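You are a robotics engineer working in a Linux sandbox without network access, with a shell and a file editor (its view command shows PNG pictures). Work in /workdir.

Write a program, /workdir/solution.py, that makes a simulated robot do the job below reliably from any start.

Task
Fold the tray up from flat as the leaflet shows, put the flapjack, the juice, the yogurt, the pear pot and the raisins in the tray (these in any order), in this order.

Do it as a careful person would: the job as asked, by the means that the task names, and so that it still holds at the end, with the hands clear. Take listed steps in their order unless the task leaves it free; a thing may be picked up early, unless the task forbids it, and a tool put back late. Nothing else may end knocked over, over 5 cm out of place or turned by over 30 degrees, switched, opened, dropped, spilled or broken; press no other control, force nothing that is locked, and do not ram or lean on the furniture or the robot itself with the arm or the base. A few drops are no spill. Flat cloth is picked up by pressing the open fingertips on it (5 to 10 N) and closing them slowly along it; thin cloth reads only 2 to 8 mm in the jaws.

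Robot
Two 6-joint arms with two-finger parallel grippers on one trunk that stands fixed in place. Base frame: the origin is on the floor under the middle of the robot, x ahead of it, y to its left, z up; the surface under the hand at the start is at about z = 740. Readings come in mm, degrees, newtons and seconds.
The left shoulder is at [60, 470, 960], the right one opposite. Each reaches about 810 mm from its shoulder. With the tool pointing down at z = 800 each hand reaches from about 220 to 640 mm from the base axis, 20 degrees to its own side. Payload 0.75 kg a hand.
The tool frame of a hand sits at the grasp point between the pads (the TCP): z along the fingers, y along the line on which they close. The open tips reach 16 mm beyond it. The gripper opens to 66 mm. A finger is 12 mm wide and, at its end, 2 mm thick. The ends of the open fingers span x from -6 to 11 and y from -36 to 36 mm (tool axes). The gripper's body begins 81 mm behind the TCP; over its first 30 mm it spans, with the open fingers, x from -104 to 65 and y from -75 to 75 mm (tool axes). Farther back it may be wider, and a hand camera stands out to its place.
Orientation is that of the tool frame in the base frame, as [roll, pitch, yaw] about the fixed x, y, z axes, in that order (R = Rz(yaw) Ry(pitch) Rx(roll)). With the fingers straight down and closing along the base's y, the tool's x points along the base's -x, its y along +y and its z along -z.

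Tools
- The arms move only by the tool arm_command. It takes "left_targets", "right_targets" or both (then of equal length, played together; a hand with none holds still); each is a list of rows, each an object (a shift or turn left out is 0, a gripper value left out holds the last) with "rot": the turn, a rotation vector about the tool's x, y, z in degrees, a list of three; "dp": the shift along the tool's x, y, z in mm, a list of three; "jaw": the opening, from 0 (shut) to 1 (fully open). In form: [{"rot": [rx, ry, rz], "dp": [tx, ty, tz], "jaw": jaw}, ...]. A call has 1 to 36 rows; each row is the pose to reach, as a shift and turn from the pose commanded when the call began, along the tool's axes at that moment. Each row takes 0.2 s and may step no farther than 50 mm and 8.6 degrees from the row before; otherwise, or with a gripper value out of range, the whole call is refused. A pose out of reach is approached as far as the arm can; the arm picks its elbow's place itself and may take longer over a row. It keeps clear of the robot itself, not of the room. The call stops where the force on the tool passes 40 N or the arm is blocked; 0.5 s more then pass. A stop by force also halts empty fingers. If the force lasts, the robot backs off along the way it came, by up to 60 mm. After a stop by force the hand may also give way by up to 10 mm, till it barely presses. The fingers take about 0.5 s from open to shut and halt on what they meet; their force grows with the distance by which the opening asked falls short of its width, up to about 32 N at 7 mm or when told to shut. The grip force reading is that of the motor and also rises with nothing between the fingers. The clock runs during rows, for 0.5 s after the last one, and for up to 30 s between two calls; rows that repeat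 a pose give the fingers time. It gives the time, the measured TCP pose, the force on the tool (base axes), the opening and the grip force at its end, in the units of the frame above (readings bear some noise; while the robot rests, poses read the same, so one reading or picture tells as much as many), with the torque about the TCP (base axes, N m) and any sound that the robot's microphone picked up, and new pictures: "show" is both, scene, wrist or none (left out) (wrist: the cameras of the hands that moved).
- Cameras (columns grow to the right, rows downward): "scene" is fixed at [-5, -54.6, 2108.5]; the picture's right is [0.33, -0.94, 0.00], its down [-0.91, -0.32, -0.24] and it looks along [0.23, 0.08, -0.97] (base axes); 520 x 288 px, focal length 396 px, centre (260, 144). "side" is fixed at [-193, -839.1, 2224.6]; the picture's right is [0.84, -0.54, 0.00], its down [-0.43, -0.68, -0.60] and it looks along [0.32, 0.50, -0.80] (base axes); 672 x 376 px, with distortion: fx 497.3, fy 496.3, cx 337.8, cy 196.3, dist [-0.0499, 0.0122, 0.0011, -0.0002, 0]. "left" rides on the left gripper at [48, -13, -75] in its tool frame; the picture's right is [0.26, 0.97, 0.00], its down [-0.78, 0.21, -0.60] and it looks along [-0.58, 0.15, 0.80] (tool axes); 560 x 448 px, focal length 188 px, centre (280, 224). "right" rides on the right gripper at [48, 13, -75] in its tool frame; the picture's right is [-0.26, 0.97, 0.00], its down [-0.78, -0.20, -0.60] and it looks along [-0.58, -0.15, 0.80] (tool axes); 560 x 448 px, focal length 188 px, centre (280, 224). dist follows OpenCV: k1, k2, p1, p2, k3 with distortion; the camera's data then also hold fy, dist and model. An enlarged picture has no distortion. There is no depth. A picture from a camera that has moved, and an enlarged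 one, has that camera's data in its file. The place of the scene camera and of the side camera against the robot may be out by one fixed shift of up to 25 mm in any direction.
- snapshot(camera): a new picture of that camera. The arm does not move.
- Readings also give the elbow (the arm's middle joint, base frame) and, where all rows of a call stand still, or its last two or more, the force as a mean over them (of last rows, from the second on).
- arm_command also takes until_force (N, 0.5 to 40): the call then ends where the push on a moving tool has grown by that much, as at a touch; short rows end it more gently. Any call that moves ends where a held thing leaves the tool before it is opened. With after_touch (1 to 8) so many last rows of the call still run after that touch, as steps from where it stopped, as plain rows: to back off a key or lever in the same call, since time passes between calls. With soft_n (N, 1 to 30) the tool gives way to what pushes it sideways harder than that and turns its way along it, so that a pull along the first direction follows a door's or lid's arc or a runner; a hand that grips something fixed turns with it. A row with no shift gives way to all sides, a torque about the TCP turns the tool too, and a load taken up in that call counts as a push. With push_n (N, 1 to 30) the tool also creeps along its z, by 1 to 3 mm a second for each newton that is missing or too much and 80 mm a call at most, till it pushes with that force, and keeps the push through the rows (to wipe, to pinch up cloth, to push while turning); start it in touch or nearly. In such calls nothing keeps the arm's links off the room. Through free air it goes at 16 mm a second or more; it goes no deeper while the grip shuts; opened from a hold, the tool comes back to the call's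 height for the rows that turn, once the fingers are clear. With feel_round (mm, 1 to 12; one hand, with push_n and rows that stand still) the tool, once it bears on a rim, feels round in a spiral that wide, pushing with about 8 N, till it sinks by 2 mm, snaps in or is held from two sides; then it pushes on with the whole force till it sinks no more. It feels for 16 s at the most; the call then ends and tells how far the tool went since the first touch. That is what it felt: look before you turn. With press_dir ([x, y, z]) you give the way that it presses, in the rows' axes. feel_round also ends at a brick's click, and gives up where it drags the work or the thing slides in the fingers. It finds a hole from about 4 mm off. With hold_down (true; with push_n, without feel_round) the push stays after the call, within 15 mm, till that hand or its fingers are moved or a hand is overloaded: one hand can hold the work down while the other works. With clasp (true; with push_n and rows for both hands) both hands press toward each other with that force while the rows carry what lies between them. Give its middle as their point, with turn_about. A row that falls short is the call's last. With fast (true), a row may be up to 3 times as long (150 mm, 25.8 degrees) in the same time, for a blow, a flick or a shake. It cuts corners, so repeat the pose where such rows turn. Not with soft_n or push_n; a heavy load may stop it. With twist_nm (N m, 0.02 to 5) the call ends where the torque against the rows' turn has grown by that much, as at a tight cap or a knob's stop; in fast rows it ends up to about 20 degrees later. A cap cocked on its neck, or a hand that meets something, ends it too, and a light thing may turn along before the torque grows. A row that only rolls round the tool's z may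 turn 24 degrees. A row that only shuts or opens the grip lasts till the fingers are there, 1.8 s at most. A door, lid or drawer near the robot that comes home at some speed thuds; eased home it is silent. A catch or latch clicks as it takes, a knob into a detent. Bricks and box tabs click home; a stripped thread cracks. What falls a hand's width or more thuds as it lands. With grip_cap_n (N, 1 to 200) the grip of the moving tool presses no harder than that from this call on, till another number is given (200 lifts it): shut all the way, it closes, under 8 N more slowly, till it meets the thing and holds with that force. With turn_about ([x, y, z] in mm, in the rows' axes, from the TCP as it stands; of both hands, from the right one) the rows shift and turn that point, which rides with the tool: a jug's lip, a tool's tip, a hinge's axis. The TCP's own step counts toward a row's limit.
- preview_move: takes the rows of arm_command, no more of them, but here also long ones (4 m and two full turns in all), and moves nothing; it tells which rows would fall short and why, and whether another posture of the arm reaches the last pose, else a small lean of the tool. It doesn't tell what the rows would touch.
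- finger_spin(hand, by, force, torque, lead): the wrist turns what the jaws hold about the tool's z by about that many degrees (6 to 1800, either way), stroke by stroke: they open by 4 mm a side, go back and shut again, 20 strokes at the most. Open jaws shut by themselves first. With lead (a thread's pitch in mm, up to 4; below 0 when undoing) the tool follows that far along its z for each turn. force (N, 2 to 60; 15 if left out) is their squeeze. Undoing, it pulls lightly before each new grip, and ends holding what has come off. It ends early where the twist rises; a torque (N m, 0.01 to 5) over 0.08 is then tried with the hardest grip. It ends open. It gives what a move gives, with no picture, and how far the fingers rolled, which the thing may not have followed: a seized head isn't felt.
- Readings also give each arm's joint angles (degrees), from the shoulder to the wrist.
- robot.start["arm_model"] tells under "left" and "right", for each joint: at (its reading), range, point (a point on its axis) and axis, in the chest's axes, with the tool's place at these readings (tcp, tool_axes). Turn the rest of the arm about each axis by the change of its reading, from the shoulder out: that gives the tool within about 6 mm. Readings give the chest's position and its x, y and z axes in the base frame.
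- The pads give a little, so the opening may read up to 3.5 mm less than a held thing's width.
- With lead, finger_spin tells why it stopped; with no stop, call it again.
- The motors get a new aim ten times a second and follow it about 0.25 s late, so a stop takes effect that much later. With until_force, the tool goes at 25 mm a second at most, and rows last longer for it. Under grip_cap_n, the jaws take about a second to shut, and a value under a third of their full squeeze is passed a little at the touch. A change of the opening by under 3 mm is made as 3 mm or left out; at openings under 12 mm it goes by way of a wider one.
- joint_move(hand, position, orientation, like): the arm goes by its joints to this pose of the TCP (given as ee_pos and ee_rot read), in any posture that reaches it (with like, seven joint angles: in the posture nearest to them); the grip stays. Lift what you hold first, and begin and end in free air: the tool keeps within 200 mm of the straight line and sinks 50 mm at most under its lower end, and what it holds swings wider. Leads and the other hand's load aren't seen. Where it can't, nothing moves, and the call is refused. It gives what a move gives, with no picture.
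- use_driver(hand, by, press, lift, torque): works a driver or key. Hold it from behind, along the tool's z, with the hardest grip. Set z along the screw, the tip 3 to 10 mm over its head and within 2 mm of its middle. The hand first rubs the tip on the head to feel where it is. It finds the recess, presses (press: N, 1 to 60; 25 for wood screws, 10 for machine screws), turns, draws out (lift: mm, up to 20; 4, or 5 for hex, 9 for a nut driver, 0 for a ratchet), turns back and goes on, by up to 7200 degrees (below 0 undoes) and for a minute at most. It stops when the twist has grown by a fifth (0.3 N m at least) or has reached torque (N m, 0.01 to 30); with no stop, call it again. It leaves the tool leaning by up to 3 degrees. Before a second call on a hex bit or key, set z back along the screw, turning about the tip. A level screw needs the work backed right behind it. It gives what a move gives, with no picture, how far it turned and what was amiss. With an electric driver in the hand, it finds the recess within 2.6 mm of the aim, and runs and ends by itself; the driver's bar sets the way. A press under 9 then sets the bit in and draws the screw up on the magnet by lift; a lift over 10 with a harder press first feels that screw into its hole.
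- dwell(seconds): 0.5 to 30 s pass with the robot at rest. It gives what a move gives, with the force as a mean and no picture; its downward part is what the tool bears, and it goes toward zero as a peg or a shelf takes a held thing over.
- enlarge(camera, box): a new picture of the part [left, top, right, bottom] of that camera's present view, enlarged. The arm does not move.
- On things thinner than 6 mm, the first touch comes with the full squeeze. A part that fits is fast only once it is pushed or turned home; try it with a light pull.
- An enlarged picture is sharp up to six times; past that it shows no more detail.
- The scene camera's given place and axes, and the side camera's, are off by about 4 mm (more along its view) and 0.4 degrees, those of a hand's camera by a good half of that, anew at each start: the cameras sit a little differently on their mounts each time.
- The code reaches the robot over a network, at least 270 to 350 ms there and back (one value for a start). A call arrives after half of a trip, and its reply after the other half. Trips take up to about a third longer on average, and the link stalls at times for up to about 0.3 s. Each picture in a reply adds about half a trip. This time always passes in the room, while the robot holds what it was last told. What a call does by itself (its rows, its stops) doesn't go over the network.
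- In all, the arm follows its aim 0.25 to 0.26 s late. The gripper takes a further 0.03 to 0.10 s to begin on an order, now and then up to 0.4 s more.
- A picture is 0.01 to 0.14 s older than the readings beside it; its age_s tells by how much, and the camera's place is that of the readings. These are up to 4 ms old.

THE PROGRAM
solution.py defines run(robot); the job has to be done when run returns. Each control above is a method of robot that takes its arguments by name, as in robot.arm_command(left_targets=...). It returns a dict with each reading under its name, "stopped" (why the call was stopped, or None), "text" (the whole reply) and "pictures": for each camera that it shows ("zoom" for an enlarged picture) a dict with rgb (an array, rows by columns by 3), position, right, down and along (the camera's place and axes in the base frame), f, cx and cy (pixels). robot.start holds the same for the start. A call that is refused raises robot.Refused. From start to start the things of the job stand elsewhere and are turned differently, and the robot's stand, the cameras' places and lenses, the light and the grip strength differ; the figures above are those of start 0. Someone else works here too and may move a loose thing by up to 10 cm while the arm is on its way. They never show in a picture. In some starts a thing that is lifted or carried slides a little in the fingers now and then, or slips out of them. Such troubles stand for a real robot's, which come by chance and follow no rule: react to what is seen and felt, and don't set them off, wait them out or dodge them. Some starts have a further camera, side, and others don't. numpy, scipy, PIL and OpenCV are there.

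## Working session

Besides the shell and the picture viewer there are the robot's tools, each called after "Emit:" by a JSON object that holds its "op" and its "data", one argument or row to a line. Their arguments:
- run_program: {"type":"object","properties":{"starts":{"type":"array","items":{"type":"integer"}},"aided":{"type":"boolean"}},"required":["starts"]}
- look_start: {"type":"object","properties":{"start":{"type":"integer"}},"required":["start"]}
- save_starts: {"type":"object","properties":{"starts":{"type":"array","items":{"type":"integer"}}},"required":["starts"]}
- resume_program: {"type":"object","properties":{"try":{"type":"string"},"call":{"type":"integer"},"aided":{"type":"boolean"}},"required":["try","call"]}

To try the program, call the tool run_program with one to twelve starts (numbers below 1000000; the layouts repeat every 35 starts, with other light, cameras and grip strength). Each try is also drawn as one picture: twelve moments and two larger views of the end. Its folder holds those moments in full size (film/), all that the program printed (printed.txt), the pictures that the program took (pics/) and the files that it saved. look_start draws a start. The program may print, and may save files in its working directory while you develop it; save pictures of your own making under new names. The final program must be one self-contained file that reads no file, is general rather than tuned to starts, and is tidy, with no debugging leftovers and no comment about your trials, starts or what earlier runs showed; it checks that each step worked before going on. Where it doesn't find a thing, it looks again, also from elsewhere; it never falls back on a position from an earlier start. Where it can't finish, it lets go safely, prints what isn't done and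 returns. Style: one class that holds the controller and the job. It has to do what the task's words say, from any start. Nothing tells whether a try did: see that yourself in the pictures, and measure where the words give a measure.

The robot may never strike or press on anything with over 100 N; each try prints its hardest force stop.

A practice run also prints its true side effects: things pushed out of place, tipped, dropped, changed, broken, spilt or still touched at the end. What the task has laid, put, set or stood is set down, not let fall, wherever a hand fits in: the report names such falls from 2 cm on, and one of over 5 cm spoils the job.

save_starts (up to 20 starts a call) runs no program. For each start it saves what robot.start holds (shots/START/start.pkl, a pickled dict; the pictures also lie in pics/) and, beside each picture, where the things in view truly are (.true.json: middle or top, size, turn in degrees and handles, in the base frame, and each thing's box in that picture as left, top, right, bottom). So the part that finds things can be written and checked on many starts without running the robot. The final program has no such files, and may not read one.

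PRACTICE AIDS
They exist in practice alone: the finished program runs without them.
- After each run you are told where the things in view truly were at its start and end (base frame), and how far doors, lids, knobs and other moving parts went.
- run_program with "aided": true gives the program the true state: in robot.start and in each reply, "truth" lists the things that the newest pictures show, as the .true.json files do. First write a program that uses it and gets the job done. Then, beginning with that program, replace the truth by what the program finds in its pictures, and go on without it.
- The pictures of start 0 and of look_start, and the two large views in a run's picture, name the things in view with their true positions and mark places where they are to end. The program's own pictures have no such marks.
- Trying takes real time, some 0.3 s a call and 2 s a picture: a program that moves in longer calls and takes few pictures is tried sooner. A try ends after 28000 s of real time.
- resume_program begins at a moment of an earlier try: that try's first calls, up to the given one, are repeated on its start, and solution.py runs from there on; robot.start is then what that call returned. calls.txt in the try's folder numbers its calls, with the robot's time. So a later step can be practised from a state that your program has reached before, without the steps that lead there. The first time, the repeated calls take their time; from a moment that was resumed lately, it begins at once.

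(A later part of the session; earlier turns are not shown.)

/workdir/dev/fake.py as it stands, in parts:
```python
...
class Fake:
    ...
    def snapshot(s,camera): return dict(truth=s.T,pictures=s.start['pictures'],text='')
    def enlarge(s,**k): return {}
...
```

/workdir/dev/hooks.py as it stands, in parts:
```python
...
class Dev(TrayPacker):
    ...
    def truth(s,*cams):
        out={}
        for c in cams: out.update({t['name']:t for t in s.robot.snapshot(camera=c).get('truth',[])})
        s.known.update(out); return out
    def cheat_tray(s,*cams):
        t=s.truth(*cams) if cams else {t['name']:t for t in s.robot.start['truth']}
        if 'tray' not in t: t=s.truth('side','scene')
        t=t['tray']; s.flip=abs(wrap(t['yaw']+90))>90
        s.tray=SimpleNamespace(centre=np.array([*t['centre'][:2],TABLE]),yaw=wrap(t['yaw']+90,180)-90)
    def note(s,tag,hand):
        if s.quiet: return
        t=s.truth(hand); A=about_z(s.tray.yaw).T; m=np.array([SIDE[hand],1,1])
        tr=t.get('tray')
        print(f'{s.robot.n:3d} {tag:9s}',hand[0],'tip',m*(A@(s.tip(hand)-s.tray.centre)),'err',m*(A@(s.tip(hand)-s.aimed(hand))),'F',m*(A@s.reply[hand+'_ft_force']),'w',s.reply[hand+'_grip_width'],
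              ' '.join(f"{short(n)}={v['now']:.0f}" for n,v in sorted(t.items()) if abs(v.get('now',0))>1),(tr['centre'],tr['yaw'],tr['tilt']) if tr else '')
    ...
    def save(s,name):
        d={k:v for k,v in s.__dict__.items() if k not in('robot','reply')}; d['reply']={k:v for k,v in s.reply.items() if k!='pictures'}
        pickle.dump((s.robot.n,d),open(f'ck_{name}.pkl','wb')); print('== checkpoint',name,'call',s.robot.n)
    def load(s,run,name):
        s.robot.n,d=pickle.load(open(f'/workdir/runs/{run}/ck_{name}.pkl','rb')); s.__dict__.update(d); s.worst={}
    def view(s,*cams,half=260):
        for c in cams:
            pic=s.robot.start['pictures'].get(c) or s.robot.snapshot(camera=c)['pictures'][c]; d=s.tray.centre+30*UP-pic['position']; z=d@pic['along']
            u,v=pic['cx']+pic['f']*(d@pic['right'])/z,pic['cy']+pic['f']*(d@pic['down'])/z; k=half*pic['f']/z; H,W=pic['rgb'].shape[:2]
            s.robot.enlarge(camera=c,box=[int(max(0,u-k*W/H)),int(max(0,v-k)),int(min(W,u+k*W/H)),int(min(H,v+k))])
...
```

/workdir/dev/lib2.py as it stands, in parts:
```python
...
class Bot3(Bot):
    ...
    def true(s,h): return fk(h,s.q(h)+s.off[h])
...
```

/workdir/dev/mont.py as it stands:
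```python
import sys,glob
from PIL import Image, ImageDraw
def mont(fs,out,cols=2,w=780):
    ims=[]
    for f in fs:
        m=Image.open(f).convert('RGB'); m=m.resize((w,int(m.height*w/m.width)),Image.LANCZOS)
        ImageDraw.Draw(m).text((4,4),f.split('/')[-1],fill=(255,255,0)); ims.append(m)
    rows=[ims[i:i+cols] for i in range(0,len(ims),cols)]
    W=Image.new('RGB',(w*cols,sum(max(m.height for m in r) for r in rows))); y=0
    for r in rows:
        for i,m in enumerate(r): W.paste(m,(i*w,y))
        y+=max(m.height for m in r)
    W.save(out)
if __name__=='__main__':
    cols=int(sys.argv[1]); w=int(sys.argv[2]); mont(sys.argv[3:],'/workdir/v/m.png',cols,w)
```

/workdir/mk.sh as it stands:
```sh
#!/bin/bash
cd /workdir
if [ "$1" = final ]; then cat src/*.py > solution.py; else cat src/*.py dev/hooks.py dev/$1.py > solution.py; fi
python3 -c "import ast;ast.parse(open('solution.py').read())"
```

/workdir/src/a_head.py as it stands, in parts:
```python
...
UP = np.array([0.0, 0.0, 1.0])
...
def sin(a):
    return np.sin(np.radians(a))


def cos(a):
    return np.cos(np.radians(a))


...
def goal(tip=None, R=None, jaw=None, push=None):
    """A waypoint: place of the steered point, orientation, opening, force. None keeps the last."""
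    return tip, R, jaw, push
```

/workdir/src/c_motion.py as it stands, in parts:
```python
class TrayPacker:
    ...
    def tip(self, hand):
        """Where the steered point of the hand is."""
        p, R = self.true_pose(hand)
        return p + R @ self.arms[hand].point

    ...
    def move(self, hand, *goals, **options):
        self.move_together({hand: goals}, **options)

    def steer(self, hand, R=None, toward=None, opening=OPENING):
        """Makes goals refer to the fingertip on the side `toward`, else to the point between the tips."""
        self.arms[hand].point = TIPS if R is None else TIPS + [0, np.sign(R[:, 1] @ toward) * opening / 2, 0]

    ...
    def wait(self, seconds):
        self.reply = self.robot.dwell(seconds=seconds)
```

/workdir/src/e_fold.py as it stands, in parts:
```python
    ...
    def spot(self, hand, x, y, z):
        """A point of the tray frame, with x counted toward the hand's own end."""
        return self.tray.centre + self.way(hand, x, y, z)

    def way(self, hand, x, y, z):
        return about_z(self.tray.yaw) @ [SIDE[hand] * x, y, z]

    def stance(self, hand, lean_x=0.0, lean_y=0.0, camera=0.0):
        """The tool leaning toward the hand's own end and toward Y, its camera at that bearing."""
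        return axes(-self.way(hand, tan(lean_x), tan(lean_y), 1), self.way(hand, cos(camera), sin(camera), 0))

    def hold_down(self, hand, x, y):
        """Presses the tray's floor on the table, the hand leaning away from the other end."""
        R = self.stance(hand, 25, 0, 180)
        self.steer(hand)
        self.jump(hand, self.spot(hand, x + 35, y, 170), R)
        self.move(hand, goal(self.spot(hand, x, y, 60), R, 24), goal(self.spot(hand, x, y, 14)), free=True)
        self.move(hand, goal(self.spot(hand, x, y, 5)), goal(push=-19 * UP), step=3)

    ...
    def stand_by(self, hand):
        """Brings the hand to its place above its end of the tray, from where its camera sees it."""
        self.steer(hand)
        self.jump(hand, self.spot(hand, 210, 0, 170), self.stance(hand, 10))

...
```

```bash
cd /workdir && cat > dev/f4.py <<'EOF'
def zoom(j,h,p,half=45):
    pic=j.robot.snapshot(camera=h)['pictures'][h]; d=p-pic['position']; z=d@pic['along']
    u,v=pic['cx']+pic['f']*(d@pic['right'])/z,pic['cy']+pic['f']*(d@pic['down'])/z; k=half*pic['f']/z; H,W=pic['rgb'].shape[:2]
    j.robot.enlarge(camera=h,box=[int(max(0,u-k*W/H)),int(max(0,v-k)),int(min(W,u+k*W/H)),int(min(H,v+k))])
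def exp(j):
    j.load('038_start31','pressed'); h='left'
    j.steer(h)
    j.move(h,goal(j.tip(h)+70*UP,jaw=66))
    j.cheat_tray(h)
    j.move(h,goal(j.spot(h,-50,0,30),j.stance(h,25,0,180)),free=True)
    zoom(j,h,j.spot(h,-105,0,10),70)
    zoom(j,h,j.spot(h,-105,40,5),35)
    zoom(j,h,j.spot(h,-105,-40,5),35)
    print(j.truth(h))
    j.move(h,goal(j.spot(h,0,0,120)),free=True); j.stand_by(h)
    j.view('side',half=130)
    j.robot.enlarge(camera='side',box=[0,0,672,376])
EOF
./mk.sh f4; python3 - <<'EOF'
import json
for t in json.load(open('/workdir/shots/31/pics/000_side.true.json'))['things']: print(t)
EOF
```

```text
{'name': 'tray', 'centre': [396.0, -55.0, 741.0], 'size': [226.0, 153.0, 3.0], 'yaw': -91.0, 'tilt': 0, 'foot_top_z': [740.0, 743.0], 'box': [285, 189, 366, 253]}
{'name': 'flapjack', 'centre': [475.0, -439.0, 751.0], 'size': [80.0, 36.0, 22.0], 'yaw': 65.0, 'tilt': 0, 'foot_top_z': [740.0, 762.0], 'box': [312, 134, 332, 150]}
{'name': 'tray inside', 'top': [400.0, -55.0, 743.0], 'size': [182.0, 126.0], 'yaw': -91.0}
{'name': 'juice', 'centre': [430.0, 334.0, 792.0], 'size': [48.0, 38.0, 105.0], 'yaw': 59.0, 'tilt': 0, 'foot_top_z': [740.0, 845.0], 'box': [244, 302, 289, 375]}
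{'name': 'yogurt', 'centre': [352.0, -473.0, 783.0], 'size': [42.0, 42.0, 86.0], 'yaw': -104.0, 'tilt': 0, 'foot_top_z': [740.0, 826.0], 'box': [356, 116, 370, 145]}
{'name': 'pear pot', 'centre': [301.0, -353.0, 764.0], 'size': [56.0, 56.0, 48.0], 'yaw': -169.0, 'tilt': 0, 'foot_top_z': [740.0, 788.0], 'box': [367, 143, 387, 165]}
{'name': 'raisins', 'centre': [366.0, 260.0, 776.0], 'size': [52.0, 24.0, 72.0], 'yaw': 171.0, 'tilt': 0, 'foot_top_z': [740.0, 812.0], 'box': [300, 291, 333, 335]}
{'name': 'tray left outer wall', 'centre': [399.0, 85.0, 741.0], 'moves': 'turns', 'axis': [1.0, -0.02, 0.0], 'pivot': [398.0, 58.0, 741.0], 'now': 0.0, 'shut_open': [90.0, 0.0], 'box': [278, 246, 355, 271]}
{'name': 'tray right inner wall', 'centre': [392.0, -254.0, 741.0], 'handles': [[392.0, -273.0, 741.0]], 'moves': 'turns', 'axis': [-1.0, 0.02, 0.0], 'pivot': [392.0, -228.0, 741.0], 'now': 0.0, 'shut_open': [90.0, 0.0], 'box': [314, 169, 368, 182]}
{'name': 'tray left front ear', 'centre': [297.0, 91.0, 741.0], 'handles': [[302.0, 121.0, 741.0]], 'moves': 'turns', 'axis': [1.0, -0.02, 0.0], 'pivot': [294.0, 57.0, 741.0], 'now': 0.0, 'shut_open': [90.0, 0.0], 'box': [353, 252, 379, 278]}
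{'name': 'tray left wall top', 'centre': [399.0, 115.0, 741.0], 'moves': 'turns', 'axis': [1.0, -0.02, 0.0], 'pivot': [399.0, 111.0, 741.0], 'now': 0.0, 'shut_open': [90.0, 0.0], 'box': [280, 262, 351, 272]}
{'name': 'tray right wall top', 'centre': [392.0, -225.0, 741.0], 'moves': 'turns', 'axis': [-1.0, 0.02, 0.0], 'pivot': [393.0, -222.0, 741.0], 'now': 0.0, 'shut_open': [90.0, 0.0], 'box': [314, 178, 367, 184]}
{'name': 'tray front wall', 'centre': [293.0, -53.0, 741.0], 'moves': 'turns', 'axis': [0.02, 1.0, 0.0], 'pivot': [319.0, -54.0, 741.0], 'now': 0.0, 'shut_open': [90.0, 0.0], 'box': [355, 195, 386, 255]}
{'name': 'tray left inner wall', 'centre': [400.0, 144.0, 741.0], 'handles': [[400.0, 162.0, 741.0]], 'moves': 'turns', 'axis': [1.0, -0.02, 0.0], 'pivot': [399.0, 118.0, 741.0], 'now': 0.0, 'shut_open': [90.0, 0.0], 'box': [274, 264, 350, 291]}
{'name': 'tray right outer wall', 'centre': [393.0, -195.0, 741.0], 'moves': 'turns', 'axis': [-1.0, 0.02, 0.0], 'pivot': [394.0, -169.0, 741.0], 'now': 0.0, 'shut_open': [90.0, 0.0], 'box': [308, 179, 368, 195]}
{'name': 'tray right front ear', 'centre': [291.0, -198.0, 741.0], 'handles': [[295.0, -228.0, 741.0]], 'moves': 'turns', 'axis': [-1.0, 0.02, 0.0], 'pivot': [290.0, -163.0, 741.0], 'now': 0.0, 'shut_open': [90.0, 0.0], 'box': [367, 181, 385, 197]}
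```

Emit:
{"op": "resume_program", "data": {
  "try": "038_start31",
  "call": 187,
  "aided": true
}}

```text
start 31: the program ran to its end; ended at 366 s after 15 calls; force stops 0; side effects: none; picture: runs/039_start31/film.png
truly, at the start (base frame, mm): tray middle [396.0, -55.0, 741.0], turned -91.0 degrees; flapjack middle [475.0, -439.0, 751.0], turned 65.0 degrees; tray inside top [400.0, -55.0, 743.0], turned -91.0 degrees; juice middle [430.0, 334.0, 792.0], turned 59.0 degrees; yogurt middle [352.0, -473.0, 783.0], turned -104.0 degrees; pear pot middle [301.0, -353.0, 764.0], turned -169.0 degrees; raisins middle [366.0, 260.0, 776.0], turned 171.0 degrees; tray left outer wall middle [399.0, 85.0, 741.0], turned to 0.0 degrees (shut 90.0, open 0.0); tray right inner wall middle [392.0, -254.0, 741.0], turned to 0.0 degrees (shut 90.0, open 0.0); tray left front ear middle [297.0, 91.0, 741.0], turned to 0.0 degrees (shut 90.0, open 0.0); tray left wall top middle [399.0, 115.0, 741.0], turned to 0.0 degrees (shut 90.0, open 0.0); tray right wall top middle [392.0, -225.0, 741.0], turned to 0.0 degrees (shut 90.0, open 0.0); tray front wall middle [293.0, -53.0, 741.0], turned to 0.0 degrees (shut 90.0, open 0.0); tray left inner wall middle [400.0, 144.0, 741.0], turned to 0.0 degrees (shut 90.0, open 0.0); tray right outer wall middle [393.0, -195.0, 741.0], turned to 0.0 degrees (shut 90.0, open 0.0); tray right front ear middle [291.0, -198.0, 741.0], turned to 0.0 degrees (shut 90.0, open 0.0)
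truly, at the end (base frame, mm): tray middle [384.0, -40.0, 741.0], turned -90.0 degrees; flapjack middle [475.0, -439.0, 751.0], turned 65.0 degrees; tray inside top [388.0, -40.0, 743.0], turned -90.0 degrees; juice middle [430.0, 334.0, 792.0], turned 59.0 degrees; yogurt middle [352.0, -473.0, 783.0], turned -104.0 degrees; pear pot middle [301.0, -353.0, 764.0], turned -169.0 degrees; raisins middle [366.0, 260.0, 776.0], turned 171.0 degrees; tray right wall top middle [384.0, -150.0, 796.0], turned to 69.9 degrees (shut 90.0, open 0.0); tray left inner wall middle [386.0, 159.0, 743.0], turned to -0.0 degrees (shut 90.0, open 0.0); tray left wall top middle [386.0, 130.0, 742.0], turned to -0.0 degrees (shut 90.0, open 0.0); tray right outer wall middle [384.0, -153.0, 768.0], turned to 89.7 degrees (shut 90.0, open 0.0); tray left front ear middle [341.0, 75.0, 769.0], turned to 81.5 degrees (shut 90.0, open 0.0); tray left back ear middle [429.0, 75.0, 769.0], turned to 80.2 degrees (shut 90.0, open 0.0); tray right inner wall middle [384.0, -146.0, 771.0], turned to 107.9 degrees (shut 90.0, open 0.0); tray right front ear middle [340.0, -150.0, 769.0], turned to 89.6 degrees (shut 90.0, open 0.0); tray right back ear middle [427.0, -150.0, 769.0], turned to 89.6 degrees (shut 90.0, open 0.0)
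truly, parts that move: tray left outer wall turns from 90 (shut) to 0 (open) degrees: 0 at the start, 0 to 0.8 on the way, 0.7 at the end; tray right inner wall turns from 90 (shut) to 0 (open) degrees: 0 at the start, 0 to 108.7 on the way, 107.9 at the end; tray left front ear turns from 90 (shut) to 0 (open) degrees: 0 at the start, 0 to 81.5 on the way, 81.5 at the end; tray left wall top turns from 90 (shut) to 0 (open) degrees: 0 at the start, 0 to 0 on the way, -0 at the end; tray right wall top turns from 90 (shut) to 0 (open) degrees: 0 at the start, 0 to 70.4 on the way, 69.9 at the end; tray front wall turns from 90 (shut) to 0 (open) degrees: 0 at the start, 0 to 86.4 on the way, 86.4 at the end; tray left inner wall turns from 90 (shut) to 0 (open) degrees: 0 at the start, 0 to 0 on the way, -0 at the end; tray right outer wall turns from 90 (shut) to 0 (open) degrees: 0 at the start, 0 to 89.8 on the way, 89.7 at the end
oot_top_z': [740.0, 845.0]}, 'yogurt': {'name': 'yogurt', 'centre': [352.0, -473.0, 783.0], 'size': [42.0, 42.0, 86.0], 'yaw': -104.0, 'tilt': 0, 'foot_top_z': [740.0, 826.0]}, 'pear pot': {'name': 'pear pot', 'centre': [301.0, -353.0, 764.0], 'size': [56.0, 56.0, 48.0], 'yaw': -169.0, 'tilt': 0, 'foot_top_z': [740.0, 788.0]}, 'raisins': {'name': 'raisins', 'centre': [366.0, 260.0, 776.0], 'size': [52.0, 24.0, 72.0], 'yaw': 171.0, 'tilt': 0, 'foot_top_z': [740.0, 812.0]}, 'tray right wall top': {'name': 'tray right wall top', 'centre': [384.0, -150.0, 796.0], 'moves': 'turns', 'axis': [-1.0, 0.01, 0.0], 'pivot': [384.0, -154.0, 795.0], 'now': 69.9, 'shut_open': [90.0, 0.0]}, 'tray right inner wall': {'name': 'tray right inner wall', 'centre': [384.0, -146.0, 771.0], 'handles': [[384.0, -145.0, 753.0]], 'moves': 'turns', 'axis': [-1.0, 0.01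, 0.0], 'pivot': [384.0, -147.0, 797.0], 'now': 107.9, 'shut_open': [90.0, 0.0]}, 'tray right outer wall': {'name': 'tray right outer wall', 'centre': [384.0, -153.0, 768.0], 'moves': 'turns', 'axis': [-1.0, 0.01, 0.0], 'pivot': [384.0, -153.0, 741.0], 'now': 89.7, 'shut_open': [90.0, 0.0]}, 'tray right back ear': {'name': 'tray right back ear', 'centre': [427.0, -150.0, 769.0], 'handles': [[397.0, -150.0, 767.0]], 'moves': 'turns', 'axis': [-0.07, 0.0, -1.0], 'pivot': [462.0, -150.0, 769.0], 'now': 89.6, 'shut_open': [90.0, 0.0]}, 'tray right front ear': {'name': 'tray right front ear', 'centre': [340.0, -150.0, 769.0], 'handles': [[370.0, -150.0, 767.0]], 'moves': 'turns', 'axis': [-0.06, 0.0, 1.0], 'pivot': [305.0, -149.0, 769.0], 'now': 89.6, 'shut_open': [90.0, 0.0]}, 'tray back wall': {'name': 'tray back wall', 'centre': [463.0, -41.0, 768.0], 'moves': 'turns', 'axis': [-0.01, -1.0, 0.0], 'pivot': [461.0, -41.0, 741.0], 'now': 86.2, 'shut_open': [90.0, 0.0]}, 'tray front wall': {'name': 'tray front wall', 'centre': [306.0, -40.0, 768.0], 'moves': 'turns', 'axis': [0.01, 1.0, 0.0], 'pivot': [308.0, -40.0, 741.0], 'now': 86.4, 'shut_open': [90.0, 0.0]}, 'tray left back ear': {'name': 'tray left back ear', 'centre': [429.0, 75.0, 769.0], 'handles': [[400.0, 81.0, 767.0]], 'moves': 'turns', 'axis': [0.07, 0.0, 1.0], 'pivot': [463.0, 69.0, 769.0], 'now': 80.2, 'shut_open': [90.0, 0.0]}, 'tray left front ear': {'name': 'tray left front ear', 'centre': [341.0, 75.0, 769.0], 'handles': [[371.0, 79.0, 767.0]], 'moves': 'turns', 'axis': [0.06, 0.0, -1.0], 'pivot': [307.0, 70.0, 769.0], 'now': 81.5, 'shut_open': [90.0, 0.0]}}
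```

```bash
cd /workdir && ls runs/039_start31/pics/*.png; python3 dev/mont.py 2 700 runs/039_start31/pics/*zoom.png
```

```text
runs/039_start31/pics/229_zoom.png
runs/039_start31/pics/231_left.png
runs/039_start31/pics/233_left.png
runs/039_start31/pics/234_zoom.png
runs/039_start31/pics/235_left.png
runs/039_start31/pics/236_zoom.png
runs/039_start31/pics/237_left.png
runs/039_start31/pics/238_zoom.png
runs/039_start31/pics/239_left.png
runs/039_start31/pics/242_side.png
runs/039_start31/pics/243_zoom.png
runs/039_start31/pics/244_zoom.png
```

View /workdir/v/m.png

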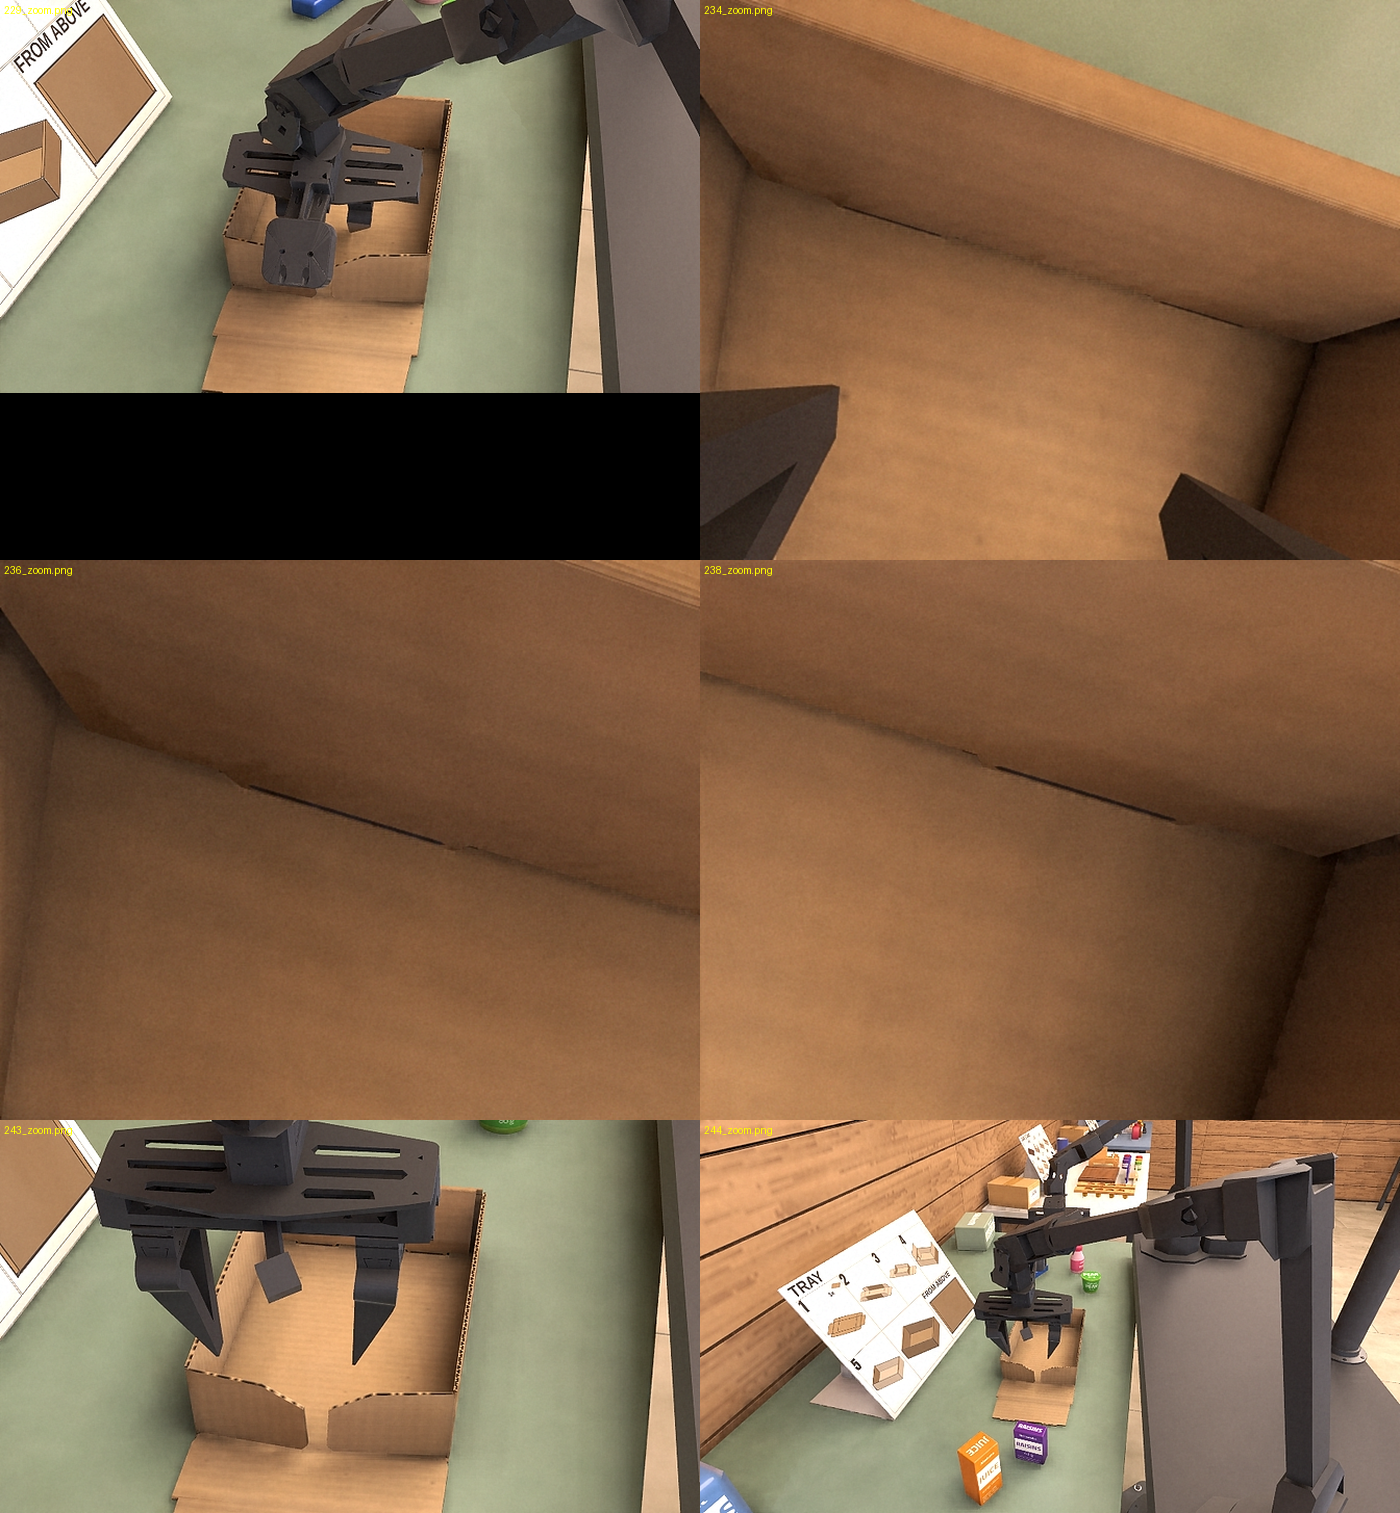

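```bash
cd /workdir && cat runs/037_start31/printed.txt | cut -c1-260; echo; cat runs/036_start31/printed.txt | cut -c1-260; cat runs/039_start31/printed.txt | cut -c1-200 | head
```

```text
138 roll0     r tip [131.5   0.4  58.9] err [ 0.3  0.4 -0.8] F [ 1.7  0.7 -2.2] w 65.8 bw=80 fw=82 lbe=80 lfe=82 rbe=87 rfe=88 riw=4 row=80 rwt=33 ([386.0, -42.0, 741.0], -91.0, 0)
140 roll      r tip [95.8  1.3 51.3] err [ 0.3  1.3 -0.2] F [ 4.1 -2.1  3.8] w 65.8 bw=80 fw=82 lbe=80 lfe=82 rbe=95 rfe=95 riw=9 row=91 rwt=53 ([386.0, -42.0, 741.0], -91.0, 0)
142 roll      r tip [91.6  2.1 42.1] err [-1.2  2.1  0.7] F [ 3.4 -3.   5.6] w 52.5 bw=82 fw=82 lbe=80 lfe=82 rbe=97 rfe=97 riw=22 row=91 rwt=71 ([386.0, -42.0, 741.0], -91.0, 0)
144 roll      r tip [94.7  1.  30.8] err [-1.6  1.   2.2] F [ 4.  -2.7  4.4] w 38.4 bw=86 fw=86 lbe=80 lfe=82 rbe=93 rfe=93 riw=33 row=91 rwt=93 ([386.0, -42.0, 741.0], -91.0, 0)
146 roll      r tip [95.5  2.6 10.2] err [-2.5  2.6  3.2] F [ 2.2 -0.6  5.1] w 38.4 bw=86 fw=86 lbe=80 lfe=82 rbe=92 rfe=92 riw=47 row=90 rwt=99 ([386.0, -42.0, 741.0], -91.0, 0)
   !! 147 stopped in row 1 (right hand): the held thing left the tool; the commanded pose is now the measured one
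149 roll      r tip [100.7   1.1   8.7] err [-1.3  1.1  1.7] F [ 1.1  1.6 -4.1] w 27.0 bw=86 fw=86 lbe=80 lfe=82 rbe=90 rfe=90 riw=60 row=90 rwt=98 ([386.0, -41.0, 742.0], -91.0, 0)
151 roll      r tip [106.4   1.3  11.2] err [-3.1  1.3  3.2] F [-4.2  2.8 -3.2] w 8.6 bw=86 fw=86 lbe=80 lfe=82 rbe=90 rfe=90 riw=110 row=90 rwt=70 ([386.0, -39.0, 742.0], -91.0, 0)
153 pinched   r tip [106.4   1.3  11.2] err [-3.1  1.3  3.2] F [-2.3  1.7 -3.6] w 8.5 bw=86 fw=86 lbe=80 lfe=82 rbe=90 rfe=90 riw=110 row=90 rwt=71 ([386.0, -39.0, 742.0], -91.0, 0)
== checkpoint pinched call 153
155 down12    r tip [108.   -0.7  10.3] err [ 1.6 -2.  -0.9] F [ 4.4 -3.1  5.5] w 8.5 bw=86 fw=86 lbe=80 lfe=82 rbe=90 rfe=90 riw=109 row=90 rwt=72 ([383.0, -40.0, 741.0], -91.0, 0)
157 cap12     r tip [108.   -0.7  10.3] err [ 1.6 -2.  -0.9] F [ 4.7 -3.3  4.8] w 8.5 bw=86 fw=86 lbe=80 lfe=82 rbe=90 rfe=90 riw=109 row=90 rwt=72 ([383.0, -40.0, 741.0], -91.0, 0)
159 down20    r tip [108.2  -0.7  10.1] err [ 1.7 -2.  -1.1] F [-3.7  5.  13.1] w 8.5 bw=86 fw=86 lbe=80 lfe=82 rbe=90 rfe=90 riw=108 row=90 rwt=72 ([383.0, -40.0, 742.0], -91.0, 0)
161 cap5      r tip [107.4  -0.1  11.9] err [ 1.  -1.4  0.7] F [ 3.3 -2.3 -4. ] w 8.5 bw=86 fw=86 lbe=80 lfe=82 rbe=90 rfe=90 riw=108 row=90 rwt=72 ([383.0, -39.0, 742.0], -91.0, 0)
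165 done      r tip [210.7  -2.5 155.9] err [0. 0. 0.] F [-1.9  3.9 -0.9] w 40.4 bw=86 fw=86 lbe=80 lfe=82 riw=109 row=90 rwt=70 ([384.0, -39.0, 741.0], -90.0, 0)
== checkpoint rolled call 165
dict_keys(['tray', 'flapjack', 'tray inside', 'juice', 'yogurt', 'pear pot', 'raisins', 'tray back wall', 'tray left back ear', 'tray front wall', 'tray left front ear', 'tray left outer wall', 'tray left wall top', 'tray right inner wall', 'tray right outer w

138 roll0     r tip [131.2   0.5  59. ] err [ 0.   0.5 -0.7] F [ 1.7  0.5 -2. ] w 65.8 bw=80 fw=82 lbe=80 lfe=82 rbe=87 rfe=88 riw=4 row=80 rwt=33 ([386.0, -42.0, 741.0], -91.0, 0)
140 roll      r tip [96.4  1.3 51.7] err [0.8 1.3 0.2] F [ 4.1 -2.   3.7] w 65.8 bw=80 fw=82 lbe=80 lfe=82 rbe=95 rfe=95 riw=9 row=91 rwt=52 ([386.0, -42.0, 741.0], -91.0, 0)
142 roll      r tip [91.4  2.4 41.9] err [-1.4  2.4  0.5] F [ 3.5 -4.5  4.6] w 52.4 bw=83 fw=83 lbe=80 lfe=82 rbe=97 rfe=97 riw=21 row=91 rwt=72 ([386.0, -42.0, 741.0], -91.0, 0)
144 roll      r tip [94.7  1.2 31. ] err [-1.6  1.2  2.4] F [ 3.3 -3.1  4.8] w 39.4 bw=86 fw=86 lbe=80 lfe=82 rbe=92 rfe=92 riw=25 row=90 rwt=98 ([386.0, -42.0, 741.0], -91.0, 0)
   !! 145 stopped in row 4 (right hand): the held thing left the tool; the commanded pose is now the measured one
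147 roll      r tip [96.4  0.9  8. ] err [-1.6  0.9  1. ] F [-4.1  5.  -0.9] w 36.8 bw=86 fw=86 lbe=80 lfe=82 rbe=90 rfe=90 riw=49 row=90 rwt=99 ([386.0, -42.0, 741.0], -91.0, 0)
149 roll      r tip [98.7 -0.1  9.3] err [-3.3 -0.1  2.3] F [-4.9  4.1 -3.8] w 27.3 bw=86 fw=86 lbe=80 lfe=82 rbe=90 rfe=90 riw=60 row=89 rwt=98 ([386.0, -39.0, 742.0], -91.0, 0)
151 roll      r tip [105.9   0.9  12. ] err [-3.6  0.9  4. ] F [-5.1  4.  -3.7] w 8.6 bw=86 fw=86 lbe=80 lfe=82 rbe=90 rfe=90 riw=109 row=90 rwt=71 ([387.0, -38.0, 742.0], -91.0, 0)
153 pinched   r tip [105.9   0.9  12. ] err [-3.6  0.9  4. ] F [-2.9  2.5 -3.3] w 8.3 bw=86 fw=86 lbe=80 lfe=82 rbe=90 rfe=90 riw=109 row=90 rwt=71 ([387.0, -38.0, 742.0], -91.0, 0)
156 done      r tip [210.5  -2.8 155.7] err [0. 0. 0.] F [-2.6  4.2 -1. ] w 40.3 bw=85 fw=86 lbe=80 lfe=81 riw=61 rwt=57 ([386.0, -50.0, 741.0], -91.0, 0)
== checkpoint rolled call 156
dict_keys(['tray', 'flapjack', 'tray inside', 'juice', 'yogurt', 'pear pot', 'raisins', 'tray left back ear', 'tray left front ear', 'tray back wall', 'tray front wall', 'tray left outer wall', 'tray left wall top', 'tray right wall top', 'tray right inner wal
{'tray': {'name': 'tray', 'centre': [384.0, -40.0, 741.0], 'size': [226.0, 153.0, 3.0], 'yaw': -90.0, 'tilt': 0, 'foot_top_z': [740.0, 743.0]}, 'flapjack': {'name': 'flapjack', 'centre': [475.0, -439.
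```

View /workdir/runs/039_start31/pics/236_zoom.png

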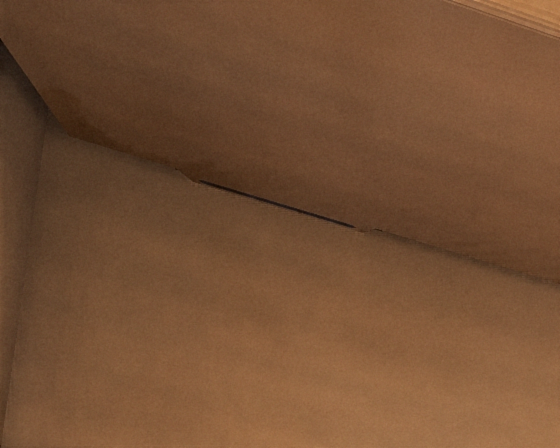

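```bash
cd /workdir && grep -rhi -E "thud|click|microph|sound|noise" runs/*/printed.txt | head; cat > dev/f4.py <<'EOF'
def exp(j):
    j.load('037_start31','pinched'); h='right'
    seen=set()
    def N(tag):
        for ln in j.reply['text'].split('\n'):
            k=ln.split(':')[0]
            if k not in seen: seen.add(k); print('     NEW',ln[:200])
        print('     keys',[k for k in j.reply if k not in seen]); seen.update(j.reply)
        j.note(tag,h); t=j.known
        print('        ',[t['tray right '+n]['now'] for n in('outer wall','wall top','inner wall')])
    j.move(h,goal(j.tip(h),push=-12*UP),goal()); N('down12')
    j.move(h,goal(),goal(),goal(),grip_cap_n=12); N('cap12')
    j.move(h,goal(push=-20*UP),goal(),goal()); N('down20')
    j.move(h,goal(push=-5*UP),goal(),goal(),grip_cap_n=5); N('cap5')
    j.move(h,goal(push=0*UP),grip_cap_n=200); N('zero')
    j.move(h,goal(jaw=40),goal()); N('open')
    j.cheat_tray(h)
    j.hold_down('left',20,0); j.cheat_tray(h); N('held')
    R=j.stance(h,-3,0,-90); out=j.way(h,1,0,0)
    j.steer(h,R,-out,40)
    j.move(h,goal(j.spot(h,96,0,22),R),free=True); N('near')
    j.move(h,goal(j.spot(h,104,0,22)),goal(push=8*out),step=3); N('push8')
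    for f in (5,10,15,20):
        j.move(h,goal(push=8*out-f*UP),goal()); N('drag%d'%f)
    j.move(h,goal(j.tip(h)-8*out,push=0*UP),goal()); N('off')
EOF
./mk.sh f4
```

```text
(no output)
```

Emit:
{"op": "resume_program", "data": {
  "try": "037_start31",
  "call": 153,
  "aided": true
}}

```text
start 31: the program ran to its end; ended at 348 s after 32 calls; force stops 0; side effects: togo is still touched; picture: runs/040_start31/film.png
truly, at the start (base frame, mm): tray middle [396.0, -55.0, 741.0], turned -91.0 degrees; flapjack middle [475.0, -439.0, 751.0], turned 65.0 degrees; tray inside top [400.0, -55.0, 743.0], turned -91.0 degrees; juice middle [430.0, 334.0, 792.0], turned 59.0 degrees; yogurt middle [352.0, -473.0, 783.0], turned -104.0 degrees; pear pot middle [301.0, -353.0, 764.0], turned -169.0 degrees; raisins middle [366.0, 260.0, 776.0], turned 171.0 degrees; tray left outer wall middle [399.0, 85.0, 741.0], turned to 0.0 degrees (shut 90.0, open 0.0); tray right inner wall middle [392.0, -254.0, 741.0], turned to 0.0 degrees (shut 90.0, open 0.0); tray left front ear middle [297.0, 91.0, 741.0], turned to 0.0 degrees (shut 90.0, open 0.0); tray left wall top middle [399.0, 115.0, 741.0], turned to 0.0 degrees (shut 90.0, open 0.0); tray right wall top middle [392.0, -225.0, 741.0], turned to 0.0 degrees (shut 90.0, open 0.0); tray front wall middle [293.0, -53.0, 741.0], turned to 0.0 degrees (shut 90.0, open 0.0); tray left inner wall middle [400.0, 144.0, 741.0], turned to 0.0 degrees (shut 90.0, open 0.0); tray right outer wall middle [393.0, -195.0, 741.0], turned to 0.0 degrees (shut 90.0, open 0.0); tray right front ear middle [291.0, -198.0, 741.0], turned to 0.0 degrees (shut 90.0, open 0.0)
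truly, at the end (base frame, mm): tray middle [378.0, -43.0, 741.0], turned -91.0 degrees; flapjack middle [475.0, -439.0, 751.0], turned 65.0 degrees; tray inside top [382.0, -43.0, 743.0], turned -91.0 degrees; juice middle [430.0, 334.0, 792.0], turned 59.0 degrees; yogurt middle [352.0, -473.0, 783.0], turned -104.0 degrees; raisins middle [366.0, 260.0, 776.0], turned 171.0 degrees; tray right outer wall middle [377.0, -156.0, 768.0], turned to 89.5 degrees (shut 90.0, open 0.0); tray right inner wall middle [377.0, -149.0, 770.0], turned to 98.5 degrees (shut 90.0, open 0.0); tray right wall top middle [377.0, -153.0, 795.0], turned to 80.6 degrees (shut 90.0, open 0.0); tray right front ear middle [334.0, -153.0, 768.0], turned to 89.6 degrees (shut 90.0, open 0.0); tray back wall middle [456.0, -44.0, 768.0], turned to 87.3 degrees (shut 90.0, open 0.0); tray front wall middle [300.0, -42.0, 768.0], turned to 87.4 degrees (shut 90.0, open 0.0); tray left back ear middle [423.0, 73.0, 768.0], turned to 80.0 degrees (shut 90.0, open 0.0); tray left front ear middle [335.0, 73.0, 768.0], turned to 81.3 degrees (shut 90.0, open 0.0); tray left outer wall middle [379.0, 97.0, 742.0], turned to 0.3 degrees (shut 90.0, open 0.0); tray left wall top middle [379.0, 127.0, 742.0], turned to -0.0 degrees (shut 90.0, open 0.0)
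truly, parts that move: tray left outer wall turns from 90 (shut) to 0 (open) degrees: 0 at the start, 0 to 0.3 on the way, 0.3 at the end; tray right inner wall turns from 90 (shut) to 0 (open) degrees: 0 at the start, 0 to 109.6 on the way, 98.5 at the end; tray left front ear turns from 90 (shut) to 0 (open) degrees: 0 at the start, 0 to 81.7 on the way, 81.3 at the end; tray left wall top turns from 90 (shut) to 0 (open) degrees: 0 at the start, 0 to 0 on the way, -0 at the end; tray right wall top turns from 90 (shut) to 0 (open) degrees: 0 at the start, 0 to 98.8 on the way, 80.6 at the end; tray front wall turns from 90 (shut) to 0 (open) degrees: 0 at the start, 0 to 87.4 on the way, 87.4 at the end; tray left inner wall turns from 90 (shut) to 0 (open) degrees: 0 at the start, 0 to 0 on the way, 0 at the end; tray right outer wall turns from 90 (shut) to 0 (open) degrees: 0 at the start, 0 to 91.2 on the way, 89.5 at the end
=86 lbe=80 lfe=82 rbe=90 rfe=90 riw=108 row=90 rwt=72 ([383.0, -39.0, 742.0], -91.0, 0)
         [89.9, 72.5, 107.7]
     keys []
163 zero      r tip [106.8   1.6  14.2] err [0.4 0.4 2.9] F [ 5.8 -2.5 -5.8] w 8.5 bw=86 fw=86 lbe=80 lfe=82 rbe=90 rfe=90 riw=108 row=90 rwt=72 ([385.0, -39.0, 743.0], -90.0, 1)
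         [89.9, 72.4, 107.8]
     keys []
165 open      r tip [101.1   3.7  19.1] err [-5.3  2.4  7.8] F [ 0.  -0.4 -2.5] w 40.4 bw=86 fw=86 lbe=80 lfe=82 rbe=90 rfe=90 riw=104 row=90 rwt=76 ([385.0, -39.0, 741.0], -90.0, 0)
         [89.6, 75.5, 103.5]
     NEW left joints allow a turn about the tool's z of: [300.0, -50.0]
     keys []
171 held      r tip [108.2   5.9  19.2] err [-5.3  2.5  7.9] F [ 0.3 -0.2 -2.7] w 40.4 bw=86 fw=86 lbe=80 lfe=82 rbe=90 rfe=90 riw=103 row=90 rwt=76 ([382.0, -35.0, 741.0], -90.0, 0)
         [89.6, 76.3, 102.7]
     keys []
173 near      r tip [90.6  2.  28.4] err [-5.4  2.   6.4] F [ 0.5  0.1 -2.9] w 40.4 bw=86 fw=86 lbe=80 lfe=82 rbe=90 rfe=90 riw=102 row=90 rwt=77 ([382.0, -35.0, 741.0], -90.0, 0)
         [89.6, 76.6, 102.4]
     keys []
175 push8     r tip [108.9  -3.2  20.4] err [ 4.9 -3.2 -1.6] F [-10.8   3.4  -0.3] w 41.9 bw=86 fw=86 lbe=80 lfe=81 rbe=90 rfe=90 riw=102 row=90 rwt=79 ([380.0, -38.0, 741.0], -91.0, 0)
         [89.7, 78.9, 101.5]
     keys []
177 drag5     r tip [110.3  -4.7  19.8] err [ 6.3 -4.7 -2.2] F [-9.9  3.   2.1] w 42.1 bw=86 fw=86 lbe=80 lfe=81 rbe=90 rfe=90 riw=101 row=90 rwt=80 ([380.0, -39.0, 741.0], -91.0, 0)
         [89.6, 79.5, 100.9]
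     keys []
179 drag10    r tip [110.8  -4.8  19.6] err [ 6.8 -4.8 -2.4] F [-13.9   4.    6.3] w 42.2 bw=86 fw=86 lbe=80 lfe=81 rbe=90 rfe=90 riw=100 row=90 rwt=80 ([380.0, -39.0, 741.0], -91.0, 0)
         [89.6, 80.2, 100.2]
   !! 180 heard: click, click
     NEW heard: click, click
     keys []
181 drag15    r tip [113.7  -7.3  16.8] err [ 9.7 -7.3 -5.2] F [-14.    3.2   8. ] w 42.2 bw=86 fw=87 lbe=80 lfe=81 rbe=90 rfe=90 riw=100 row=90 rwt=80 ([378.0, -42.0, 741.0], -91.0, 0)
         [89.6, 80.4, 100.0]
     keys []
183 drag20    r tip [114.9  -8.9  13.3] err [10.9 -8.9 -8.7] F [-13.1   3.    7.4] w 42.2 bw=87 fw=87 lbe=80 lfe=81 rbe=90 rfe=90 riw=100 row=90 rwt=80 ([378.0, -43.0, 741.0], -91.0, 0)
         [89.6, 80.5, 99.9]
     keys []
185 off       r tip [105.9  -8.6  15.4] err [-0.9  0.2  2.1] F [-3.2  3.8 -2.7] w 40.4 bw=87 fw=87 lbe=80 lfe=81 rbe=90 rfe=90 riw=98 row=90 rwt=81 ([378.0, -43.0, 741.0], -91.0, 0)
         [89.5, 80.6, 98.5]
```

```bash
cd /workdir && cat runs/040_start31/printed.txt | cut -c1-260
```

```text
     NEW t: 315.8
     NEW left_ee_pos: [391.8, -3.0, 762.0]
     NEW left_ee_rot: [179.1, -26.0, -88.1]
     NEW left_ft_force: [-0.5, -0.2, 0.2]
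     NEW left_wrist_torque: [0.0, 0.04, 0.02]
     NEW left_grip_width: 23.7
     NEW left_finger_force: 0.0
     NEW left_joint angles: [49.3, 48.3, 0.0, 77.0, 27.9, 37.8, 121.3]
     NEW left_elbow: [231.9, 270.0, 1115.0]
     NEW right_ee_pos: [384.8, -148.8, 768.5]
     NEW right_ee_rot: [178.2, -0.2, 179.5]
     NEW right_ft_force: [-3.0, -4.2, 5.4]
     NEW right_wrist_torque: [0.09, -0.21, -0.06]
     NEW right_grip_width: 8.5
     NEW right_finger_force: 21.5
     NEW right_joint angles: [44.1, 36.6, 0.0, 94.4, 1.9, 47.9, 43.2]
     NEW right_elbow: [223.1, -311.9, 1165.0]
     NEW right joints allow a turn about the tool's z of: [130.0, -210.0]
     NEW chest position: [0.0, 0.0, 960.0]
     NEW chest axes: [[1.0, 0.0, 0.0001], [0.0, 1.0, 0.0], [-0.0001, 0.0, 1.0]]
     keys ['stopped', 'text', 'truth', 'pictures']
155 down12    r tip [108.   -0.8  10.5] err [ 1.6 -2.1 -0.7] F [ 4.3 -2.9  5.4] w 8.5 bw=86 fw=86 lbe=80 lfe=82 rbe=90 rfe=90 riw=109 row=90 rwt=72 ([383.0, -40.0, 741.0], -91.0, 0)
         [90.0, 71.5, 108.7]
     NEW left_mean force: [0.14, -0.11, 0.45]
     NEW right_mean force: [-3.35, -4.19, 5.48]
     keys []
157 cap12     r tip [108.   -0.8  10.5] err [ 1.6 -2.1 -0.7] F [ 3.7 -3.7  3.9] w 8.5 bw=86 fw=86 lbe=80 lfe=82 rbe=90 rfe=90 riw=109 row=90 rwt=72 ([383.0, -40.0, 741.0], -91.0, 0)
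         [90.0, 71.5, 108.6]
     keys []
159 down20    r tip [108.2  -0.8  10.3] err [ 1.7 -2.1 -0.9] F [-4.   5.3 14.9] w 8.5 bw=86 fw=86 lbe=80 lfe=82 rbe=90 rfe=90 riw=108 row=90 rwt=72 ([383.0, -40.0, 742.0], -91.0, 0)
         [89.9, 72.4, 107.8]
     keys []
161 cap5      r tip [107.2  -0.1  12. ] err [ 0.8 -1.4  0.8] F [ 3.6 -1.  -5.9] w 8.5 bw=86 fw=86 lbe=80 lfe=82 rbe=90 rfe=90 riw=108 row=90 rwt=72 ([383.0, -39.0, 742.0], -91.0, 0)
         [89.9, 72.5, 107.7]
     keys []
163 zero      r tip [106.8   1.6  14.2] err [0.4 0.4 2.9] F [ 5.8 -2.5 -5.8] w 8.5 bw=86 fw=86 lbe=80 lfe=82 rbe=90 rfe=90 riw=108 row=90 rwt=72 ([385.0, -39.0, 743.0], -90.0, 1)
         [89.9, 72.4, 107.8]
     keys []
165 open      r tip [101.1   3.7  19.1] err [-5.3  2.4  7.8] F [ 0.  -0.4 -2.5] w 40.4 bw=86 fw=86 lbe=80 lfe=82 rbe=90 rfe=90 riw=104 row=90 rwt=76 ([385.0, -39.0, 741.0], -90.0, 0)
         [89.6, 75.5, 103.5]
     NEW left joints allow a turn about the tool's z of: [300.0, -50.0]
     keys []
171 held      r tip [108.2   5.9  19.2] err [-5.3  2.5  7.9] F [ 0.3 -0.2 -2.7] w 40.4 bw=86 fw=86 lbe=80 lfe=82 rbe=90 rfe=90 riw=103 row=90 rwt=76 ([382.0, -35.0, 741.0], -90.0, 0)
         [89.6, 76.3, 102.7]
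     keys []
173 near      r tip [90.6  2.  28.4] err [-5.4  2.   6.4] F [ 0.5  0.1 -2.9] w 40.4 bw=86 fw=86 lbe=80 lfe=82 rbe=90 rfe=90 riw=102 row=90 rwt=77 ([382.0, -35.0, 741.0], -90.0, 0)
         [89.6, 76.6, 102.4]
     keys []
175 push8     r tip [108.9  -3.2  20.4] err [ 4.9 -3.2 -1.6] F [-10.8   3.4  -0.3] w 41.9 bw=86 fw=86 lbe=80 lfe=81 rbe=90 rfe=90 riw=102 row=90 rwt=79 ([380.0, -38.0, 741.0], -91.0, 0)
         [89.7, 78.9, 101.5]
     keys []
177 drag5     r tip [110.3  -4.7  19.8] err [ 6.3 -4.7 -2.2] F [-9.9  3.   2.1] w 42.1 bw=86 fw=86 lbe=80 lfe=81 rbe=90 rfe=90 riw=101 row=90 rwt=80 ([380.0, -39.0, 741.0], -91.0, 0)
         [89.6, 79.5, 100.9]
     keys []
179 drag10    r tip [110.8  -4.8  19.6] err [ 6.8 -4.8 -2.4] F [-13.9   4.    6.3] w 42.2 bw=86 fw=86 lbe=80 lfe=81 rbe=90 rfe=90 riw=100 row=90 rwt=80 ([380.0, -39.0, 741.0], -91.0, 0)
         [89.6, 80.2, 100.2]
   !! 180 heard: click, click
     NEW heard: click, click
     keys []
181 drag15    r tip [113.7  -7.3  16.8] err [ 9.7 -7.3 -5.2] F [-14.    3.2   8. ] w 42.2 bw=86 fw=87 lbe=80 lfe=81 rbe=90 rfe=90 riw=100 row=90 rwt=80 ([378.0, -42.0, 741.0], -91.0, 0)
         [89.6, 80.4, 100.0]
     keys []
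183 drag20    r tip [114.9  -8.9  13.3] err [10.9 -8.9 -8.7] F [-13.1   3.    7.4] w 42.2 bw=87 fw=87 lbe=80 lfe=81 rbe=90 rfe=90 riw=100 row=90 rwt=80 ([378.0, -43.0, 741.0], -91.0, 0)
         [89.6, 80.5, 99.9]
     keys []
185 off       r tip [105.9  -8.6  15.4] err [-0.9  0.2  2.1] F [-3.2  3.8 -2.7] w 40.4 bw=87 fw=87 lbe=80 lfe=81 rbe=90 rfe=90 riw=98 row=90 rwt=81 ([378.0, -43.0, 741.0], -91.0, 0)
         [89.5, 80.6, 98.5]
```

```bash
cd /workdir && cat > dev/f4.py <<'EOF'
def exp(j):
    j.load('034_start31','end'); h=hand='right'; self=j
    j.cheat_tray(h)
    def N(tag):
        j.note(tag,h); t=j.known
        print('        ',[t['tray right '+n]['now'] for n in('outer wall','wall top','inner wall')],'left Fz',j.reply['left_ft_force'])
    def fingers(x, z, lean, opening, push=None):
        R = self.stance(hand, lean, 0, -90)
        return goal(self.spot(hand, x + opening / 2 * cos(lean), 0, z - opening / 2 * sin(lean)), R, opening, push)
    out=j.way(h,1,0,0)
    self.steer(hand)
    self.move(hand, fingers(205, 125, 50, 66), fingers(195, 72, 50, 66), free=True)
    self.move(hand, fingers(160, 72, 50, 66), fingers(135, 80, 50, 66), fingers(110, 85, 50, 66), step=15)
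    for way in ((fingers(90, 84, 50, 66), fingers(75, 76, 50, 66)),
                (fingers(72, 66, 41, 66), fingers(70, 54, 29, 66)),
                (fingers(72, 42, 17, 66), fingers(77, 31, 7, 66)),
                (fingers(83, 22, 0, 66), fingers(90, 17, -3, 66)),
                (fingers(98, 16, -3, 66,3*out),),
                (fingers(105, 16, -3, 66,6*out),),
                (fingers(105, 7, -3, 66,6*out),),
                (fingers(95, 10, -3, 66,0*out),)):
        j.move(h,*way,step=7,angle=4); N('roll')
    j.move(h,fingers(85,80,0,66)); N('up')
    j.cheat_tray(h)
    j.move(h,goal(j.spot(h,109,0,90),j.stance(h),66),goal(j.spot(h,109,0,68)),free=True)
    j.move(h,goal(j.spot(h,109,0,58)),step=3); N('touch')
    for f in (6,12,18,24):
        j.move(h,goal(push=-f*UP),goal()); N('press%d'%f)
    j.move(h,goal(push=0*UP),goal(j.spot(h,109,0,100))); j.stand_by(h); N('done'); j.wait(10); N('later'); j.save('pressed')
EOF
./mk.sh f4
```

```text
(no output)
```

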